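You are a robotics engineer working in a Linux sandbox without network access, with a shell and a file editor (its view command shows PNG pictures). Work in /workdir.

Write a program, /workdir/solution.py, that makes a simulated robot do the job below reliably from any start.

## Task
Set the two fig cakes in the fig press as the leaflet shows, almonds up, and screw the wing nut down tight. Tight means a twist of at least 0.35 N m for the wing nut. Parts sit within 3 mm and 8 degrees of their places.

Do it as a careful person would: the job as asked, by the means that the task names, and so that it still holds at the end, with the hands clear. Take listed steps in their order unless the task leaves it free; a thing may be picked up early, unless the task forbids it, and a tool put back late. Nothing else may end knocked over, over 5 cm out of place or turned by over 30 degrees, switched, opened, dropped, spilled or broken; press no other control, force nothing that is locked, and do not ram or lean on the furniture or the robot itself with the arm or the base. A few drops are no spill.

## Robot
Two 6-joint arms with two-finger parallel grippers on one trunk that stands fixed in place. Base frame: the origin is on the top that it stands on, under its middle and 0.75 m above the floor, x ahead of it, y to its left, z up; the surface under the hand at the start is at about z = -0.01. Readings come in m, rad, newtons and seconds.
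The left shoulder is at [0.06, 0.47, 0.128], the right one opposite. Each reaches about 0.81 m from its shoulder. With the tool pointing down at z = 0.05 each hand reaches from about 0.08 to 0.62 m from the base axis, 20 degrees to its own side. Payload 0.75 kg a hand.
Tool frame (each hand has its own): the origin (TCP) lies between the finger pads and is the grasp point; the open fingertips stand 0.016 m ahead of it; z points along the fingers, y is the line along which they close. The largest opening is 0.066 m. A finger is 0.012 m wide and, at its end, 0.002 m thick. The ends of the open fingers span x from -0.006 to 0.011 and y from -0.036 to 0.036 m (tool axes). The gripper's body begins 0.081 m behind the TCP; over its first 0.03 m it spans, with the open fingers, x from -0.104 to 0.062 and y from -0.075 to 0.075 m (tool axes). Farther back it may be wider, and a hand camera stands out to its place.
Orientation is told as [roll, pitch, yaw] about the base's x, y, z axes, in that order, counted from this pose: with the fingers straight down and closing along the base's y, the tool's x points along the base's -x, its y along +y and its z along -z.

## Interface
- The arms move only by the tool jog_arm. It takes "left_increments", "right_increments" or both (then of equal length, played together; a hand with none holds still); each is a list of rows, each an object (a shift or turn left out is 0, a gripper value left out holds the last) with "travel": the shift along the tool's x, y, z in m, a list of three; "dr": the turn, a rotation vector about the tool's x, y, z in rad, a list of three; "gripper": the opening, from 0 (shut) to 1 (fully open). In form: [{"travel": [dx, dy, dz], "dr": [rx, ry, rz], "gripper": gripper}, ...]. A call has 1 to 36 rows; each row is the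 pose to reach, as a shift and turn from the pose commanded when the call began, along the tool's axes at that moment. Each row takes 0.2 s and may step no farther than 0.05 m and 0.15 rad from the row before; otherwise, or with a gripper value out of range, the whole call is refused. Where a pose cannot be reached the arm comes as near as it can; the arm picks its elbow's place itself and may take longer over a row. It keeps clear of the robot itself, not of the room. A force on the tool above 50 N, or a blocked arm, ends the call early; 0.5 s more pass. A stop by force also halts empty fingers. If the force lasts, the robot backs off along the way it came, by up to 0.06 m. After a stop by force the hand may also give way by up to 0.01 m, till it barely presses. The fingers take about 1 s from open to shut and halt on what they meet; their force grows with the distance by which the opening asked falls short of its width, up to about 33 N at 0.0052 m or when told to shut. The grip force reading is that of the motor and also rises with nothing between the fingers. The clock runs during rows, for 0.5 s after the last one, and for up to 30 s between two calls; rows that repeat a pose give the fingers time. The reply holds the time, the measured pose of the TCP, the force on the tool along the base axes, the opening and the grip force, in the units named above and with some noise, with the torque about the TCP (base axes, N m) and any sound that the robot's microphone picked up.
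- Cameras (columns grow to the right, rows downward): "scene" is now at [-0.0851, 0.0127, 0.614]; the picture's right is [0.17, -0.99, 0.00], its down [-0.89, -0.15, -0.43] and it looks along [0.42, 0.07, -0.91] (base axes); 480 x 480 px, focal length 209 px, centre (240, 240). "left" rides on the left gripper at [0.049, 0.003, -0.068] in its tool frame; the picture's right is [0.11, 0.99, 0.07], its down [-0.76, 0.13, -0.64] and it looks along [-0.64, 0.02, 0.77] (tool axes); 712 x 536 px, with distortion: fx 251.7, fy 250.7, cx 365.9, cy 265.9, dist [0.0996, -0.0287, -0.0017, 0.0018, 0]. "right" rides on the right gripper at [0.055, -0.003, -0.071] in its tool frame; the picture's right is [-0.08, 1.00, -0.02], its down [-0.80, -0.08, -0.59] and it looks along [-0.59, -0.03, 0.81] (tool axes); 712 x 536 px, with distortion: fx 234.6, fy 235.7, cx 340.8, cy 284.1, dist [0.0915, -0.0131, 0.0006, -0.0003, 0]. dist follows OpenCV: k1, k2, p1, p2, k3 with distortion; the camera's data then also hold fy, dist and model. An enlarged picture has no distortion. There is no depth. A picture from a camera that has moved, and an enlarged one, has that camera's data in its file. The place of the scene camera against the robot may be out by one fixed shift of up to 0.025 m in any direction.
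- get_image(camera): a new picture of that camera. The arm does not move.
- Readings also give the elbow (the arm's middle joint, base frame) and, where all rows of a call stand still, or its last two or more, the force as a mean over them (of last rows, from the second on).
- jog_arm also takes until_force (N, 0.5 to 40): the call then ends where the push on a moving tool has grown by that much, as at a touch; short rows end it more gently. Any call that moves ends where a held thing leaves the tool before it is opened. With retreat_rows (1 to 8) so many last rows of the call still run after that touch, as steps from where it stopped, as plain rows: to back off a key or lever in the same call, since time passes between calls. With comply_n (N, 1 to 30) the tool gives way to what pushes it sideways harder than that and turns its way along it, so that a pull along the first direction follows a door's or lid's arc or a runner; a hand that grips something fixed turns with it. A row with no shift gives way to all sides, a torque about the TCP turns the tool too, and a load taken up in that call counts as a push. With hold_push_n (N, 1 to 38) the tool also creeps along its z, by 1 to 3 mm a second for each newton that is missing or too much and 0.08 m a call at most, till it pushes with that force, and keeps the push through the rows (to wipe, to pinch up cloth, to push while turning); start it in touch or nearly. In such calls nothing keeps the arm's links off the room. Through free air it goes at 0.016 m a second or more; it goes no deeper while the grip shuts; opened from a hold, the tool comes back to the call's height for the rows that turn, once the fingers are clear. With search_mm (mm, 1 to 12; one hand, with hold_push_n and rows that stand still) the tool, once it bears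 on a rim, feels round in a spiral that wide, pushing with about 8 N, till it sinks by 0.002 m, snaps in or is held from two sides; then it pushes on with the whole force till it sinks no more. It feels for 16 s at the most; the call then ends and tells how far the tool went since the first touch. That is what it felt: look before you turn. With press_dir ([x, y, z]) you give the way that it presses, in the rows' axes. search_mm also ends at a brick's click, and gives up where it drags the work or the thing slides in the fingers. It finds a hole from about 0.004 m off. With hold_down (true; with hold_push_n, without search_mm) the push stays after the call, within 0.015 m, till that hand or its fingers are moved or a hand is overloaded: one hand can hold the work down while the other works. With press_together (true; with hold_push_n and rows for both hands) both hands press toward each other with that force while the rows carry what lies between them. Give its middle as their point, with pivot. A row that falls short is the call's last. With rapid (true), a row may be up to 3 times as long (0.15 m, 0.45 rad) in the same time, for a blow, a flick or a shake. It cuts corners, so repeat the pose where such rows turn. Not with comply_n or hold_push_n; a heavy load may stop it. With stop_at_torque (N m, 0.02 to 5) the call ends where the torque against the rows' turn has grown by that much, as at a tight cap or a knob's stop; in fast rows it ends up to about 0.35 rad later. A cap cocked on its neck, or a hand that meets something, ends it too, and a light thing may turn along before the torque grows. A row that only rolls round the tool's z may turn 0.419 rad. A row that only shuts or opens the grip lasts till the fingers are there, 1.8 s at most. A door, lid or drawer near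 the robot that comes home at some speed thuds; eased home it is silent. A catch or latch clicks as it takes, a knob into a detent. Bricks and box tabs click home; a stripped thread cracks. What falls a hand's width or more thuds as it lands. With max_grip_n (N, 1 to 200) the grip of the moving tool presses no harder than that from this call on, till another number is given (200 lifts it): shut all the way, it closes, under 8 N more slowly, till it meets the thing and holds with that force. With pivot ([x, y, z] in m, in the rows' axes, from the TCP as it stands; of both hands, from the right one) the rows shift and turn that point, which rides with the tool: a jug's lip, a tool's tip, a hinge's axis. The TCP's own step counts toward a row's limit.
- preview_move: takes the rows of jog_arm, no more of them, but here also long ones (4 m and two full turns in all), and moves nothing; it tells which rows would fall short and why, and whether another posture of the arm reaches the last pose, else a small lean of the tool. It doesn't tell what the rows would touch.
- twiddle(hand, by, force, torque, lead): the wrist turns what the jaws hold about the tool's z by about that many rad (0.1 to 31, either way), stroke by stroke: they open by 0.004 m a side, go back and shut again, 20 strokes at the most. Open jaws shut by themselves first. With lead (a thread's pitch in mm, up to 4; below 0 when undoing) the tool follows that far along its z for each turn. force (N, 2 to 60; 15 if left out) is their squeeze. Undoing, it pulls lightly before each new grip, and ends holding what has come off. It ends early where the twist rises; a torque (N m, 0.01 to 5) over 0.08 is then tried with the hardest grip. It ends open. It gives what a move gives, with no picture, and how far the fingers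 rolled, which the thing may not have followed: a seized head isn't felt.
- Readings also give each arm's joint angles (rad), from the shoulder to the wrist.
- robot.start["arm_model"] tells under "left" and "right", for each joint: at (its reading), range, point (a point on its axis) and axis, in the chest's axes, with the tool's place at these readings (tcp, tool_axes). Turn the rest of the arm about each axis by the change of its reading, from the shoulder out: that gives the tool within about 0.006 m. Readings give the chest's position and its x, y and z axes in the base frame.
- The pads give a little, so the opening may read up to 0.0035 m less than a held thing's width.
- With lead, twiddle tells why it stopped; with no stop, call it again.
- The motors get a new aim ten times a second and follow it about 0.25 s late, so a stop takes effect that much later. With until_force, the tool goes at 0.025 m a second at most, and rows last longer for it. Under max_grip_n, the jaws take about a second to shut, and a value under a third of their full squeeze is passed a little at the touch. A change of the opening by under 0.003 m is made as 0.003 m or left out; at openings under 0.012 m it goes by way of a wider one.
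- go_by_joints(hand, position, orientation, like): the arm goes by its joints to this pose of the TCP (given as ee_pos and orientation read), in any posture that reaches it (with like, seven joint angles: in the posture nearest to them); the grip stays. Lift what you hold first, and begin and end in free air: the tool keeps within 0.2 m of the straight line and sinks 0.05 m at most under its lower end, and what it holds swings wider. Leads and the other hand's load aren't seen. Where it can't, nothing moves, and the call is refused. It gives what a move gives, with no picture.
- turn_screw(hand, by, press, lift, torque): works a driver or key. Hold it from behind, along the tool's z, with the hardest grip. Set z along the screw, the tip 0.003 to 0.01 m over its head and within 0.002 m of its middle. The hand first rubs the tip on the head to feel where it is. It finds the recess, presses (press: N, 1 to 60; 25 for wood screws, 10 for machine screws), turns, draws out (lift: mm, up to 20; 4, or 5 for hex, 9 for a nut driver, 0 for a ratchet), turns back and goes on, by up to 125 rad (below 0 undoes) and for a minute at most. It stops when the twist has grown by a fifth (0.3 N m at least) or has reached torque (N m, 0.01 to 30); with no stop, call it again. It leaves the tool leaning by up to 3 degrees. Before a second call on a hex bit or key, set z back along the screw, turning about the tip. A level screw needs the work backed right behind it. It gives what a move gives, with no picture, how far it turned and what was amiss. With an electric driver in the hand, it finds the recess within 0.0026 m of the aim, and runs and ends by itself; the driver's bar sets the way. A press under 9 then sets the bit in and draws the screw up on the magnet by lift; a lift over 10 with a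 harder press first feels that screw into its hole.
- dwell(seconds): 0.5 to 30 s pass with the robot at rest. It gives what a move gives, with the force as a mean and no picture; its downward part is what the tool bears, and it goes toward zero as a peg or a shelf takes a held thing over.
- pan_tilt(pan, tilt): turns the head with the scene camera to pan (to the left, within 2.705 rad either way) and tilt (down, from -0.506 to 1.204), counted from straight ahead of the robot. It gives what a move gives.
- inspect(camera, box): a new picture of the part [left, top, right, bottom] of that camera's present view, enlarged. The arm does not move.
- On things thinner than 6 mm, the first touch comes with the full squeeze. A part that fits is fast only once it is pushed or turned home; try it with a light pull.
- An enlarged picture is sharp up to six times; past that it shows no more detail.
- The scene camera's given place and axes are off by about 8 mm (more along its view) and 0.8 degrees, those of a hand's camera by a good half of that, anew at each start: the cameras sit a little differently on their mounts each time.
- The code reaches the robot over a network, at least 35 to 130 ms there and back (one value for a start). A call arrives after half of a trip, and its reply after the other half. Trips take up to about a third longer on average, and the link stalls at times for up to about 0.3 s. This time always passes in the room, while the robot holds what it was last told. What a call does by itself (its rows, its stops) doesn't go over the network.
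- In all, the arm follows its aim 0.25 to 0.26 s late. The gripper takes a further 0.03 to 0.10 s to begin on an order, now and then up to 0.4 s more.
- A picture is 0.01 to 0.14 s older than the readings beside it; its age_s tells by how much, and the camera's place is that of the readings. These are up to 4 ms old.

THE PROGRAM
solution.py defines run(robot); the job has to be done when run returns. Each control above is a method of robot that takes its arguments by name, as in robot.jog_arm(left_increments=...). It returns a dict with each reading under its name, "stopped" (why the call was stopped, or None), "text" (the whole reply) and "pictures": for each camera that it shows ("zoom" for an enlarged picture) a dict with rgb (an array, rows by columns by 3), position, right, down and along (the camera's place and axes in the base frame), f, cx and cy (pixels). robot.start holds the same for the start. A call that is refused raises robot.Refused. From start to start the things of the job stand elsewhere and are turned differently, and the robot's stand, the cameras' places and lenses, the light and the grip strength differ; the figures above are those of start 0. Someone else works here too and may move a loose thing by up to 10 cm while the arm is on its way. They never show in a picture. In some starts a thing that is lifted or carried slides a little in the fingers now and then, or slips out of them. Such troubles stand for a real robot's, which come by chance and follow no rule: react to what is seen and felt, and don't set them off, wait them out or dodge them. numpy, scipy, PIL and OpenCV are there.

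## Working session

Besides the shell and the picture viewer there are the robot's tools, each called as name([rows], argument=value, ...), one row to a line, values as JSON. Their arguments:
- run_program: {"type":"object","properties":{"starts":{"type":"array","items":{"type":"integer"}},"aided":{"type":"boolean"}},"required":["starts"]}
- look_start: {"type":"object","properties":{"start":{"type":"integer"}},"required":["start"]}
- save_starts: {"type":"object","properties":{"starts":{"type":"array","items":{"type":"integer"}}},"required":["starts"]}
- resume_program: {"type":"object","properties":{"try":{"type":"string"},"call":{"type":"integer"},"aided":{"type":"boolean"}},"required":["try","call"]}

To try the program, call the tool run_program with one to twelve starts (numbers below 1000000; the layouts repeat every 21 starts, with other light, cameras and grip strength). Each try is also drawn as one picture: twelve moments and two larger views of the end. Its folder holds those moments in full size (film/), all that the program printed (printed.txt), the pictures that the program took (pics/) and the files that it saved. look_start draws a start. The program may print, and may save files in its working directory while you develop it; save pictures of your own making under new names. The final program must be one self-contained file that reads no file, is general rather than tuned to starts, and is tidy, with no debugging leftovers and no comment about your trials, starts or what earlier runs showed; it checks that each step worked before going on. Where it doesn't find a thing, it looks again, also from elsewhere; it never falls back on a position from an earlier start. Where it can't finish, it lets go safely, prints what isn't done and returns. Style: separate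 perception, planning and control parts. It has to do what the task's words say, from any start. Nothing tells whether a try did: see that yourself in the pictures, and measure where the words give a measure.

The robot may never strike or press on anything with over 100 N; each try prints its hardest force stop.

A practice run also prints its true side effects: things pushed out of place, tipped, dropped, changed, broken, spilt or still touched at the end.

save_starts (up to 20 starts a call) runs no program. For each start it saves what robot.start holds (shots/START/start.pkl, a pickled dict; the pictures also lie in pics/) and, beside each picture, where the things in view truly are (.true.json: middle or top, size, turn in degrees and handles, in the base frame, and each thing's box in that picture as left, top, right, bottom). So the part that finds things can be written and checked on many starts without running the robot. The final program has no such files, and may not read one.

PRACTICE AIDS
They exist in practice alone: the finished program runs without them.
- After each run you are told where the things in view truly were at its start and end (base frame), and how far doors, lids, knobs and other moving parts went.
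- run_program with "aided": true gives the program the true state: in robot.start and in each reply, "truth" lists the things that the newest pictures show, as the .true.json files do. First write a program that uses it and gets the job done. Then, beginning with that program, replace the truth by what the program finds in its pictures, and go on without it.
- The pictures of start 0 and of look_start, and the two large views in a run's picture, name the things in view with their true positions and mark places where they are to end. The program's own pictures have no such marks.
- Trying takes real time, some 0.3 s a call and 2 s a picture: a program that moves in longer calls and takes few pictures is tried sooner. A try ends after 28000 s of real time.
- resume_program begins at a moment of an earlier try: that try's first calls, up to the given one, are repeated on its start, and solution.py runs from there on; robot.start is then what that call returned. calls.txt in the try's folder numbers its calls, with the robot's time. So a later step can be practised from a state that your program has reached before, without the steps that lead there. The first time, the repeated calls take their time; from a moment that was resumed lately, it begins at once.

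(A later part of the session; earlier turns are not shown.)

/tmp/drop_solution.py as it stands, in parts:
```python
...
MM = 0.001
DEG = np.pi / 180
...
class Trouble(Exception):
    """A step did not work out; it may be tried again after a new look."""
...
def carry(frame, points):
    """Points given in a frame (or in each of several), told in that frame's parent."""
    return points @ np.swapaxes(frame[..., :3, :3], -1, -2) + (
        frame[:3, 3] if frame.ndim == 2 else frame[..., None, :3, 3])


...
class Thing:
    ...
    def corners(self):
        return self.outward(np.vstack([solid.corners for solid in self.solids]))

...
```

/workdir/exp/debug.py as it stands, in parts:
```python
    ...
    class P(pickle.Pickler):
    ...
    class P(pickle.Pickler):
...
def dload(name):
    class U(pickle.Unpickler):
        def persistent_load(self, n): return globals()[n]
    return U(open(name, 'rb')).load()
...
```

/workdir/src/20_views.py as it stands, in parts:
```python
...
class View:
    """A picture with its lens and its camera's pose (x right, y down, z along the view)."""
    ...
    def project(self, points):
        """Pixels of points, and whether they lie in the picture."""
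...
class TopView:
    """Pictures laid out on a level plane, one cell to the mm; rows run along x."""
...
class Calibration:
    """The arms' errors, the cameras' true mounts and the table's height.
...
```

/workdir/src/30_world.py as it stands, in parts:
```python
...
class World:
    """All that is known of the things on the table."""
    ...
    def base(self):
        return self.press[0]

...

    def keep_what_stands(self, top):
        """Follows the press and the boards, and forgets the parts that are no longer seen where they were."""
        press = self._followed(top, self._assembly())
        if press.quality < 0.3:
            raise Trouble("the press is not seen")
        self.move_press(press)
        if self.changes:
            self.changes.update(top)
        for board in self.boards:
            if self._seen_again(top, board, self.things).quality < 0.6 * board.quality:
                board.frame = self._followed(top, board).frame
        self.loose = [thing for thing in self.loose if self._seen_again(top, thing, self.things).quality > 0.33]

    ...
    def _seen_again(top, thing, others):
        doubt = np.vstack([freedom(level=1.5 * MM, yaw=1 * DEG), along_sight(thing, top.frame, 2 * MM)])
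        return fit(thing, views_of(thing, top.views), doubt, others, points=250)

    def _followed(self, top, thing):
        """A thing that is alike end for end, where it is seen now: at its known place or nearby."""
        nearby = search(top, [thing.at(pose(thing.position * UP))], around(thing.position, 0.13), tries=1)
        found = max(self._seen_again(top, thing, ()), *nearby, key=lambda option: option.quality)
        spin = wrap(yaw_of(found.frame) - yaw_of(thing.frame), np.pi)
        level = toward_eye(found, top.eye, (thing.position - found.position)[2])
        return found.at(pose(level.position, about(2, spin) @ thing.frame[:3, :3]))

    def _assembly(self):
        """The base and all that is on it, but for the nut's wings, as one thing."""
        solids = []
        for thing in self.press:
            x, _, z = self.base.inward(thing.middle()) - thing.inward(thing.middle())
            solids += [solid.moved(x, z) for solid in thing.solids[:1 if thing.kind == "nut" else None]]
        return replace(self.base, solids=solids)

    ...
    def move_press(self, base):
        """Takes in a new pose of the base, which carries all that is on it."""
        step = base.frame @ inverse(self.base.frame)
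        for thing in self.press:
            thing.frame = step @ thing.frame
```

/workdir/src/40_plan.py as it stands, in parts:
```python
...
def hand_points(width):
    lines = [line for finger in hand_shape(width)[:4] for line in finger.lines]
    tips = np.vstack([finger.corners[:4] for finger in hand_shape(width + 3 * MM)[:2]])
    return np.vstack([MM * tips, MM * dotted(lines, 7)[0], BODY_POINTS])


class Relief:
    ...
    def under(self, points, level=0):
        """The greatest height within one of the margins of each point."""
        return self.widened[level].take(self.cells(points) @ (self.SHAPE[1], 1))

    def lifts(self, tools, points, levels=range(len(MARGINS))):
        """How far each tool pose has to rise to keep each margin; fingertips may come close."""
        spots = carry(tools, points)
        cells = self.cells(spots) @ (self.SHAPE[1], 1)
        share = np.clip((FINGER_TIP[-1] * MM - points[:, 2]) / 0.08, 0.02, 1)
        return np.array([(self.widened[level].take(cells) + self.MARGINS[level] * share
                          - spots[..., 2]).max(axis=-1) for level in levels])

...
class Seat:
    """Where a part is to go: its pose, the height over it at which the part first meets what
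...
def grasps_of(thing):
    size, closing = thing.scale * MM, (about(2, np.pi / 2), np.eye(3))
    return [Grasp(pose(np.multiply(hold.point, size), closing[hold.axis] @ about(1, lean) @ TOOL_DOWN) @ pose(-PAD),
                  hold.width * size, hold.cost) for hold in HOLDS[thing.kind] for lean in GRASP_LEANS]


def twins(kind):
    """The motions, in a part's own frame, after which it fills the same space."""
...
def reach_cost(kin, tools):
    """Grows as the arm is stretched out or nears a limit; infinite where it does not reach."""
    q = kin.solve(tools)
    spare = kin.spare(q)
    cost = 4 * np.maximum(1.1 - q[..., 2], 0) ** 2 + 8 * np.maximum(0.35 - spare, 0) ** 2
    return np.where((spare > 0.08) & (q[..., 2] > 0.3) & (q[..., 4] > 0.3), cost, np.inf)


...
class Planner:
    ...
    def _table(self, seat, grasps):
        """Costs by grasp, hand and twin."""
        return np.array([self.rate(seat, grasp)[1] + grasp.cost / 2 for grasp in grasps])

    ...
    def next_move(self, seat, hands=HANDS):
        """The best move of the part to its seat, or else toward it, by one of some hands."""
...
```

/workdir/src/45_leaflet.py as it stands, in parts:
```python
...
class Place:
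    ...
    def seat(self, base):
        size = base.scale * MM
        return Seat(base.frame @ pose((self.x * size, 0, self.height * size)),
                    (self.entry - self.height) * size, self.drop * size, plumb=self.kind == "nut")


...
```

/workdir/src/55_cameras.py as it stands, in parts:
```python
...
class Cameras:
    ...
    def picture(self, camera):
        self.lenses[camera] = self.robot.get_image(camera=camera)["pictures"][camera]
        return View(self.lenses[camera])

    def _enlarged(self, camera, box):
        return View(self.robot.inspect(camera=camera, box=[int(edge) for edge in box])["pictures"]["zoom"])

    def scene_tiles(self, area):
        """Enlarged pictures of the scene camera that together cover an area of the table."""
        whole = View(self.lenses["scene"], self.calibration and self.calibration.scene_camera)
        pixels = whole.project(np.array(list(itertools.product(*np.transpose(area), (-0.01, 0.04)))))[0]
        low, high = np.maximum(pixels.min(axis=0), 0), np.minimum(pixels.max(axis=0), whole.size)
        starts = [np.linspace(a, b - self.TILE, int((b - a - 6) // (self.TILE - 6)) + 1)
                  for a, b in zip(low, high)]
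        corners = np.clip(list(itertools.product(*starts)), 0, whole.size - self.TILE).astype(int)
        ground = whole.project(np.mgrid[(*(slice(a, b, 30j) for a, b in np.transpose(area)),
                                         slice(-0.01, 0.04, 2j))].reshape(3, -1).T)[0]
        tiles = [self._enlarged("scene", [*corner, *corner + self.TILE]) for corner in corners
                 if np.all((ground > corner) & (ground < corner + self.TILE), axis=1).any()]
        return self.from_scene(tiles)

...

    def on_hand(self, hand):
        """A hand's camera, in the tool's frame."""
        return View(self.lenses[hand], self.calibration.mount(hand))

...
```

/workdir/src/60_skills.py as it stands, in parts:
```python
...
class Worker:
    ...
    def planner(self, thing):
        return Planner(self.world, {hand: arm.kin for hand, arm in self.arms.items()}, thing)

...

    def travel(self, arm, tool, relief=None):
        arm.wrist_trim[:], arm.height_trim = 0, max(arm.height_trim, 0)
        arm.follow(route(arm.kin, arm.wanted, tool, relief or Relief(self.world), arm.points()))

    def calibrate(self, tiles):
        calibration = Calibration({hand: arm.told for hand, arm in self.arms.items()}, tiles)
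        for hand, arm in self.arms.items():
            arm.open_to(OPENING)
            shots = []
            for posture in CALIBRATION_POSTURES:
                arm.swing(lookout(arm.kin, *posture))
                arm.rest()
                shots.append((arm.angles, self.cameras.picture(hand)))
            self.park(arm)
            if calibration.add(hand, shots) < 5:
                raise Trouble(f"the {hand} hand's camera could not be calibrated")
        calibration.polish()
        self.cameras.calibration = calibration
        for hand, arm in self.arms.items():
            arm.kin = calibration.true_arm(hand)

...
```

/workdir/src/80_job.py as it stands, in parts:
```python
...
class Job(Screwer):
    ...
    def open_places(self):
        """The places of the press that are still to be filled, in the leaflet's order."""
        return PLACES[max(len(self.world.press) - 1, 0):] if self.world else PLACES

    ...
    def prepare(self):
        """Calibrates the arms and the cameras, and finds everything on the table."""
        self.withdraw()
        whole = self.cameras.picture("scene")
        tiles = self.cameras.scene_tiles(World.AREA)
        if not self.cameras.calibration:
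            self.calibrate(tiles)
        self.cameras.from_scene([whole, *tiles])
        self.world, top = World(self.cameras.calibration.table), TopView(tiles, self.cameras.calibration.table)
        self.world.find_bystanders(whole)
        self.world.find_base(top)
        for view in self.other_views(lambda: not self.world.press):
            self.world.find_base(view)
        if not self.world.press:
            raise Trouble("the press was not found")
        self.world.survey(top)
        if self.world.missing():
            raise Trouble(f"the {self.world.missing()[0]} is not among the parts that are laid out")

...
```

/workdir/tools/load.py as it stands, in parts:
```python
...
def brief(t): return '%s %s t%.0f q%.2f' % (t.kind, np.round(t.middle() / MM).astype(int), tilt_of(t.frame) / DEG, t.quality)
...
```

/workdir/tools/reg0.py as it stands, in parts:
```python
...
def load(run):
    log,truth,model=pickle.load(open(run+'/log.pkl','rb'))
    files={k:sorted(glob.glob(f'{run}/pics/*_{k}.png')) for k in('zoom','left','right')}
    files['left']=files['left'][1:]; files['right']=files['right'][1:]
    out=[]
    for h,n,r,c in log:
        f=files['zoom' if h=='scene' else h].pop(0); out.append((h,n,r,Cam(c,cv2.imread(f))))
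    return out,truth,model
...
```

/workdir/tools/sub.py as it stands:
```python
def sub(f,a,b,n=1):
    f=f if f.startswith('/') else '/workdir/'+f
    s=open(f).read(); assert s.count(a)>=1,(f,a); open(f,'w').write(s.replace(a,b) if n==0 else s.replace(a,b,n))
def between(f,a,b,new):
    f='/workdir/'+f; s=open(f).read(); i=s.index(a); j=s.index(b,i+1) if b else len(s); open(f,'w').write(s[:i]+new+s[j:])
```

```bash
cd /workdir && export OMP_NUM_THREADS=1 && python3 - <<'E'
exec(open('/workdir/tools/sub.py').read())
between('src/80_job.py','        whole = self.cameras.picture("scene")','        self.world, top = World(','''        if not self.cameras.calibration:
            self.calibrate()
        whole, tiles = self.cameras.scene(), self.cameras.scene_tiles(World.AREA)
''')
sub('src/60_skills.py','''    def calibrate(self, tiles):
        calibration = Calibration({hand: arm.told for hand, arm in self.arms.items()}, tiles)''','''    def calibrate(self):
        self.cameras.scene()
        tiles = self.cameras.scene_tiles(World.AREA)
        calibration = Calibration({hand: arm.told for hand, arm in self.arms.items()}, tiles)''')
sub('src/55_cameras.py','''    def scene_tiles(self, area):''','''    def _by_scene(self, view):
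        view.frame = self.calibration.scene_camera if self.calibration else view.told
        return view

    def scene(self):
        return self._by_scene(self.picture("scene"))

    def scene_around(self, point):
        """An enlarged picture of the scene camera, a third of its view wide, with a point in the middle."""
        whole = self._by_scene(View(self.lenses["scene"]))
        half = whole.size / 6
        middle = np.clip(whole.project(point)[0], half, whole.size - half).round()
        return self._by_scene(self._enlarged("scene", [*middle - half, *middle + half]))

    def scene_tiles(self, area):''')
sub('src/55_cameras.py','whole = View(self.lenses["scene"], self.calibration and self.calibration.scene_camera)','whole = self._by_scene(View(self.lenses["scene"]))')
between('src/55_cameras.py','        tiles = [self._enlarged("scene"','    def on_hand','''        return [self._by_scene(self._enlarged("scene", [*corner, *corner + self.TILE])) for corner in corners
                if np.all((ground > corner) & (ground < corner + self.TILE), axis=1).any()]

''')
sub('src/60_skills.py','''    def travel(self, arm, tool, relief=None):
''','''    def watch_press(self):
        """Makes sure that nobody has moved the press, whose stud stands high in the hands' way."""
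        view = self.cameras.scene_around(self.world.base.position)
        if self.world.press_has_moved(TopView([view], self.world.table)):
            raise Trouble("the press has been moved")

    def travel(self, arm, tool, relief=None):
        if self.world.press and np.linalg.norm((tool - arm.goal)[:2, 3]) > 0.1:
            self.watch_press()
''')
sub('src/30_world.py','''    def keep_what_stands(self, top):''','''    def press_has_moved(self, top):
        """Whether the press, which an arm may hide, is clearly seen at another place; that is then taken in."""
        press = self._assembly()
        here = self._seen_again(top, press, ())
        found = here if here.quality > 0.45 else self._followed(top, press)
        has_moved = (found.quality > max(0.3, here.quality + 0.1)
                     and np.linalg.norm(found.position - press.position) > 12 * MM)
        if has_moved:
            self.move_press(found)
        return has_moved

    def keep_what_stands(self, top):''')
E
grep -n "from_scene" src/* tools/*.py exp/debug.py; sed -n '/^ 748  recover/,/^ 852  recover/p' runs/036_start82/out.txt | grep -E "fit#|TROUBLE" | cut -c1-120; for s in 67 131; do grep -A16 "DROP spring" runs/036_start$s/out.txt | grep -E "TRUTH|recover ->|fit#|TROUBLE" | cut -c1-110; done
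```

```text
 755   fit#100 spring q=0.25 d=[  0.9   2.5 -12.3] r=[ 0. -0. -0.]
 755   fit#101 spring q=0.24 d=[  3.    4.8 -15.7] r=[-6.7 12.1  2.1]
 755   TROUBLE the spring is not where it was expected 
 782    TROUBLE there is no way to move the spring 
 789   fit#102 spring q=0.29 d=[ 2.  -1.5  4.6] r=[ 0.   0.  -0.5]
 789   fit#103 spring q=0.42 d=[-13.6  -6.6  25.2] r=[10.7 11.4 -1.9]
 789   fit#104 spring q=0.47 d=[1.3 0.1 0.7] r=[-0.1  4.1 -0. ]
 789   TROUBLE the spring is not where it was expected 
 824   fit#105 spring q=0.36 d=[-0.  0. -0.] r=[-0.  0. -0.]
 824   fit#106 spring q=0.36 d=[-0.  0.  0.] r=[ 0.  -0.1  0. ]
 824   TROUBLE the spring does not lie as it seemed to 
 705    TRUTH [([0.391, 0.342, 0.011], -56.0, 90)]
 706    TRUTH [([0.391, 0.342, 0.011], -56.0, 90)]
 706    TROUBLE the spring slipped out of the left hand 
 724  recover -> scale 0.981 table -4.7 spring [381 338  18] t4 q0.32, washer [361 321  10] t33 q0.59, nut [34
 731   fit#88 spring q=0.24 d=[  7.    4.6 -10.1] r=[0.  0.  1.4]
 731   fit#89 spring q=0.31 d=[  6.9   5.5 -17.7] r=[ 5.3 -3.9 -0.3]
 731   fit#90 spring q=0.31 d=[-0. -0.  0.] r=[-0.   0.1  0. ]
 731   TROUBLE the spring is not where it was expected 
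 756    fit#91 spring q=0.20 d=[-0.4 -0.4 -1.5] r=[-1.1 -1.6 -0. ]
 756    fit#92 spring q=0.25 d=[-3.1 -5.6 -3.3] r=[ 0.1 -2.7  0.1]
 652    TRUTH [([0.409, -0.061, 0.001], -106.0, 90)]
 653    TRUTH [([0.409, -0.061, 0.001], -106.0, 90)]
 653    TROUBLE the spring slipped out of the right hand 
 671  recover -> scale 0.994 table -7.4 spring [404 -61   9] t8 q0.46, washer [ 134 -236   13] t0 q0.72, nut [
 678   fit#74 spring q=0.19 d=[ 5.8  1.6 -5.2] r=[ 0.  -0.  -3.3]
 678   fit#75 spring q=0.26 d=[ 11.9  -2.6 -23.2] r=[-1.1  5.5  0.6]
 678   fit#76 spring q=0.26 d=[0. 0. 0.] r=[-0.1  0.2  0. ]
 678   TROUBLE the spring is not where it was expected 
```

```bash
cd /workdir && export OMP_NUM_THREADS=1 && cat > /tmp/w1.py <<'E'
exec(open('/workdir/tools/load.py').read())
for run,c,kind in (('036_start142',1108,'washer'),('036_start70',857,'nut')):
    job=dload('/workdir/runs/%s/ck_%d.pkl'%(run,c))[0]; w=job.world; t=[x for x in w.loose if x.kind==kind][0]; P=job.planner(t)
    print(run,brief(t),'table %.1f'%(w.table/MM),'lowest %.1f'%(t.corners()[:,2].min()/MM))
    best=[]
    for g in grasps_of(t):
        tools=t.frame@P.twins@g.frame; lean=np.arccos(np.clip(-tools[:,2,2],-1,1)); pts=hand_points(g.opening)
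        ok=(lean<62*DEG)&np.any([np.isfinite(reach_cost(k,tools)) for k in P.arms.values()],0)
        if ok.any():
            L=P.relief.lifts(tools[ok],pts)[0]; i=L.argmin(); sp=carry(tools[ok][i],pts); j=(P.relief.under(sp)-sp[:,2]).argmax()
            best.append((L[i]/MM,g.width/MM,lean[ok][i]/DEG,*pts[j]/MM,*sp[j]/MM))
    print(np.array(sorted(best)[:5]))
    try: m=P.next_move(job.open_places()[0].seat(w.base)); print(m.hand,m.cost)
    except Trouble as e: print(e)
    G=grasps_of(t); print('taking',P._table(Seat(t.frame),G).min(),'finishing',P._table(job.open_places()[0].seat(w.base),G).min())
E
python3 /tmp/w1.py
```

```text
036_start142 washer [418 239  -5] t3 q0.69 table -8.6 lowest -8.6
[[  7.1  28.   42.6  -1.3  21.7  16.  439.8 244.3  -1.4]
 [  8.   28.   32.6   8.6 -20.   16.  439.  242.2  -1.3]
 [  8.3  28.   32.6  -1.3  21.7  16.  439.5 244.7  -2.6]
 [  8.3  28.   42.6  -1.3  21.7  16.  439.8 244.3  -2.6]
 [  8.4  28.   22.6   8.7 -21.7  16.  440.3 243.3  -2.7]]
there is no way to move the washer
taking inf finishing 0.5646406323533073
036_start70 nut [245 233   6] t95 q0.53 table -3.8 lowest -3.8
[[  19.7   56.1    0.2    8.7  -34.7   16.   236.   198.3    3.4]
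 [  20.5   56.1   14.9   -1.3  -34.7   16.   244.3  198.7    2.6]
 [  20.8   56.1   34.9   -1.3  -34.7   16.   241.9  198.6    2.3]
 [  23.1   56.1   49.9 -108.   -25.   -81.   382.4  214.8  -16.6]
 [  23.9   56.1    0.2    8.7  -34.7   16.   236.4  198.3   -0.8]]
there is no way to move the nut
taking inf finishing 1.0095223866582779
```

```bash
cd /workdir && ls && wc -l src/*.py && cat build.sh && diff -rq src src_bak_035
```

```text
__pycache__
build.sh
exp
pics
runs
shots
solution.py
src
src_bak_019
src_bak_031
src_bak_033
src_bak_035
start0
tools
   152 src/00_geometry.py
   154 src/05_solids.py
    91 src/10_parts.py
   270 src/20_views.py
   133 src/25_fit.py
   115 src/27_search.py
   279 src/30_world.py
   364 src/40_plan.py
    56 src/45_leaflet.py
   252 src/50_control.py
    76 src/55_cameras.py
   233 src/60_skills.py
   176 src/70_press.py
   174 src/80_job.py
  2525 total
#!/bin/bash
cd /workdir; cat src/*.py "$@" > solution.py; python3 -m py_compile solution.py
Files src/10_parts.py and src_bak_035/10_parts.py differ
Files src/20_views.py and src_bak_035/20_views.py differ
Files src/27_search.py and src_bak_035/27_search.py differ
Files src/30_world.py and src_bak_035/30_world.py differ
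Files src/40_plan.py and src_bak_035/40_plan.py differ
Files src/45_leaflet.py and src_bak_035/45_leaflet.py differ
Files src/55_cameras.py and src_bak_035/55_cameras.py differ
Files src/60_skills.py and src_bak_035/60_skills.py differ
Files src/80_job.py and src_bak_035/80_job.py differ
```

```bash
cd /workdir && cat src/55_cameras.py && cat src/80_job.py
```

```text
# ======================================================================================
# Control: taking pictures
# ======================================================================================

class Cameras:
    """Takes pictures and, once there is a calibration, gives them their cameras' true poses."""

    TILE = 100

    def __init__(self, robot):
        self.robot = robot
        self.calibration = None
        self.lenses = {}

    def picture(self, camera):
        self.lenses[camera] = self.robot.get_image(camera=camera)["pictures"][camera]
        return View(self.lenses[camera])

    def _enlarged(self, camera, box):
        return View(self.robot.inspect(camera=camera, box=[int(edge) for edge in box])["pictures"]["zoom"])

    def _by_scene(self, view):
        view.frame = self.calibration.scene_camera if self.calibration else view.told
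        return view

    def scene(self):
        return self._by_scene(self.picture("scene"))

    def scene_around(self, point):
        """An enlarged picture of the scene camera, a third of its view wide, with a point in the middle."""
        whole = self._by_scene(View(self.lenses["scene"]))
        half = whole.size / 6
        middle = np.clip(whole.project(point)[0], half, whole.size - half).round()
        return self._by_scene(self._enlarged("scene", [*middle - half, *middle + half]))

    def scene_tiles(self, area):
        """Enlarged pictures of the scene camera that together cover an area of the table."""
        whole = self._by_scene(View(self.lenses["scene"]))
        pixels = whole.project(np.array(list(itertools.product(*np.transpose(area), (-0.01, 0.04)))))[0]
        low, high = np.maximum(pixels.min(axis=0), 0), np.minimum(pixels.max(axis=0), whole.size)
        starts = [np.linspace(a, b - self.TILE, int((b - a - 6) // (self.TILE - 6)) + 1)
                  for a, b in zip(low, high)]
        corners = np.clip(list(itertools.product(*starts)), 0, whole.size - self.TILE).astype(int)
        ground = whole.project(np.mgrid[(*(slice(a, b, 30j) for a, b in np.transpose(area)),
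                                         slice(-0.01, 0.04, 2j))].reshape(3, -1).T)[0]
        return [self._by_scene(self._enlarged("scene", [*corner, *corner + self.TILE])) for corner in corners
                if np.all((ground > corner) & (ground < corner + self.TILE), axis=1).any()]

    def on_hand(self, hand):
        """A hand's camera, in the tool's frame."""
        return View(self.lenses[hand], self.calibration.mount(hand))

    def _by_hand(self, hand, box):
        view = self._enlarged(hand, box)
        view.frame = self.calibration.hand_camera(hand, self.calibration.angles_at(hand, view))
        return view

    def hand_tiles(self, arm):
        """Enlarged pictures that together cover what an arm's camera sees."""
        arm.rest()
        size = self.on_hand(arm.hand).size
        return [self._by_hand(arm.hand, [*size * corner, *size * np.add(corner, 0.36)])
                for corner in itertools.product((0, 0.32, 0.64), repeat=2)]

    def close_up(self, arm, points, border):
        """An enlarged picture, by an arm's camera, of some points and a border around them."""
        arm.rest()
        camera = self.on_hand(arm.hand)
        around = border * np.vstack([camera.frame[:3, :2].T, -camera.frame[:3, :2].T])
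        pixels = camera.project((carry(inverse(arm.tool), points)[:, None] + around).reshape(-1, 3))[0]
        low, high = np.clip([pixels.min(axis=0), pixels.max(axis=0)], 0, camera.size)
        half = camera.size * max(np.max((high - low) / camera.size), 1 / 6) / 2
        middle = np.clip((low + high) / 2, half, camera.size - half)
        return self._by_hand(arm.hand, [*middle - half, *middle + half])


# ======================================================================================
# The job
# ======================================================================================

# A picture or a pose that is of no use may also show as an error of the numerical libraries.
NUMERICAL_ERRORS = (ValueError, IndexError, cv2.error)


class Job(Screwer):
    """Goes through the leaflet's steps, and looks at everything anew after each setback."""

    SETBACKS = 30

    def __init__(self, robot):
        super().__init__(robot)
        self.tight = False

    def open_places(self):
        """The places of the press that are still to be filled, in the leaflet's order."""
        return PLACES[max(len(self.world.press) - 1, 0):] if self.world else PLACES

    def loads(self):
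        return [arm.load for arm in self.arms.values() if arm.load]

    def nearest_arm(self, point):
        return self.take_turn(min(HANDS, key=lambda hand: np.linalg.norm(self.arms[hand].kin.shoulder - point)))

    def prepare(self):
        """Calibrates the arms and the cameras, and finds everything on the table."""
        self.withdraw()
        if not self.cameras.calibration:
            self.calibrate()
        whole, tiles = self.cameras.scene(), self.cameras.scene_tiles(World.AREA)
        self.world, top = World(self.cameras.calibration.table), TopView(tiles, self.cameras.calibration.table)
        self.world.find_bystanders(whole)
        self.world.find_base(top)
        for view in self.other_views(lambda: not self.world.press):
            self.world.find_base(view)
        if not self.world.press:
            raise Trouble("the press was not found")
        self.world.survey(top)
        if self.world.missing():
            raise Trouble(f"the {self.world.missing()[0]} is not among the parts that are laid out")

    def recover(self):
        """Backs out and looks at everything anew."""
        if self.world.lost_at is None:
            self.world.lost_at = next((arm.tool[:3, 3] for arm in self.arms.values() if not arm.parked), None)
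        self.withdraw()
        top = TopView(self.cameras.scene_tiles(World.AREA), self.world.table)
        self.world.keep_what_stands(top)
        self.world.find_strays(top, self.loads())
        for place in self.open_places()[:1]:
            if place.kind in self.world.missing() and not self.loads():
                self.look_into(place)
        for arm in self.arms.values():
            arm.mishaps += 1
            if arm.load and (arm.mishaps > 1 or self.world.missing(self.loads())):
                self.put_away(arm)
        for view in self.other_views(lambda: self.world.missing(self.loads())):
            self.world.find_strays(view)
        if self.world.missing(self.loads()):
            self.world.doubted.clear()

    def withdraw(self):
        for arm in self.arms.values():
            if self.world and not arm.parked:
                self.back_out(arm)
            self.park(arm)

    def look_into(self, place):
        """Looks whether a missing part has fallen into its place."""
        seat = place.seat(self.world.base)
        thing = self.world.resting(place.kind).at(seat.frame)
        arm = self.nearest_arm(thing.position)
        self.world.loose.append(thing)
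        try:
            self.check(arm, thing, seat, overhead(arm.kin, thing.middle() + 0.06 * UP), least_quality=0.43)
        except Trouble:
            if thing.frame is seat.frame:
                self.world.loose.remove(thing)

    def other_views(self, needed):
        """Looks over the table with the hands' cameras, which see behind things, while that is needed."""
        for (hand, arm), posture in itertools.product(self.arms.items(), LOOKOUTS):
            if needed():
                self.travel(self.take_turn(hand), lookout(arm.kin, *posture))
                arm.open_to(OPENING)
                yield TopView(self.with_riders(arm, self.cameras.hand_tiles(arm)), self.world.table)

    def plan_move(self, thing, seat):
        """Chooses a hand, has it look closely at the part, and plans its move toward a seat."""
        try:
            move = self.planner(thing).next_move(seat)
            arm, tool, hands = self.take_turn(move.hand), thing.frame @ move.grasp.frame, [move.hand]
        except Trouble:
            arm = self.nearest_arm(thing.position)
            tool, hands = overhead(arm.kin, thing.middle()), HANDS
        arm.open_to(OPENING)
        views = self.look(arm, thing, raised(tool, 45 * MM), 20 * MM)
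        try:
            self.locate(thing, views)
            return self.planner(thing).next_move(seat, hands)
        except Trouble:
            self.world.doubt(thing)
            raise

    def fill(self, place):
        """Brings a part into a place of the press; where one hand cannot, by way of the table."""
        for _ in range(5):
            for arm in self.arms.values():
                if arm.load:
                    return self.insert(arm, place)
            seat = place.seat(self.world.base)
            thing = choose_part(self.world, place.kind, seat)
            move = self.plan_move(thing, seat)
            arm = self.take_turn(move.hand)
            self.take(arm, thing, move.grasp)
            if move.seat is not seat:
                self.set_down(arm, move.seat)
        raise Trouble(f"the {place.kind} does not get to the press")

    def finish(self):
        nut = self.world.press[-1]
        self.screw(self.nearest_arm(nut.position), nut)
        self.tight = True

    def advance(self, shaken):
        """Takes the next step; after a setback, that is a new look."""
        if not (self.world and self.world.press):
            self.prepare()
        elif shaken:
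            self.recover()
        elif self.open_places():
            self.fill(self.open_places()[0])
        else:
            self.finish()

    def work(self):
        setbacks, shaken = 0, False
        while not self.tight and setbacks < self.SETBACKS:
            try:
                self.advance(shaken)
                shaken = False
            except (Trouble, *NUMERICAL_ERRORS) as trouble:
                print(f"Setback: {trouble}.")
                setbacks, shaken = setbacks + 1, True

    def leave(self):
        """Sets down what a hand still holds, gets the hands clear, and tells how the job stands."""
        try:
            self.withdraw()
            for arm in self.arms.values():
                if arm.load:
                    self.put_away(arm)
                    self.withdraw()
        except Trouble as trouble:
            print(f"The hands may not be clear: {trouble}.")
        for place in self.open_places():
            print(f"Not done: a {place.kind} is not in the press.")
        if not self.tight:
            print("Not done: the nut is not tight.")
        elif not self.nut_is_down():
            print("Not done: the nut holds the twist, but is not seen down on the washer.")
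        else:
            print("Done: the press is assembled and its nut is tight.")


def run(robot):
    job = Job(robot)
    try:
        job.work()
    finally:
        job.leave()
```

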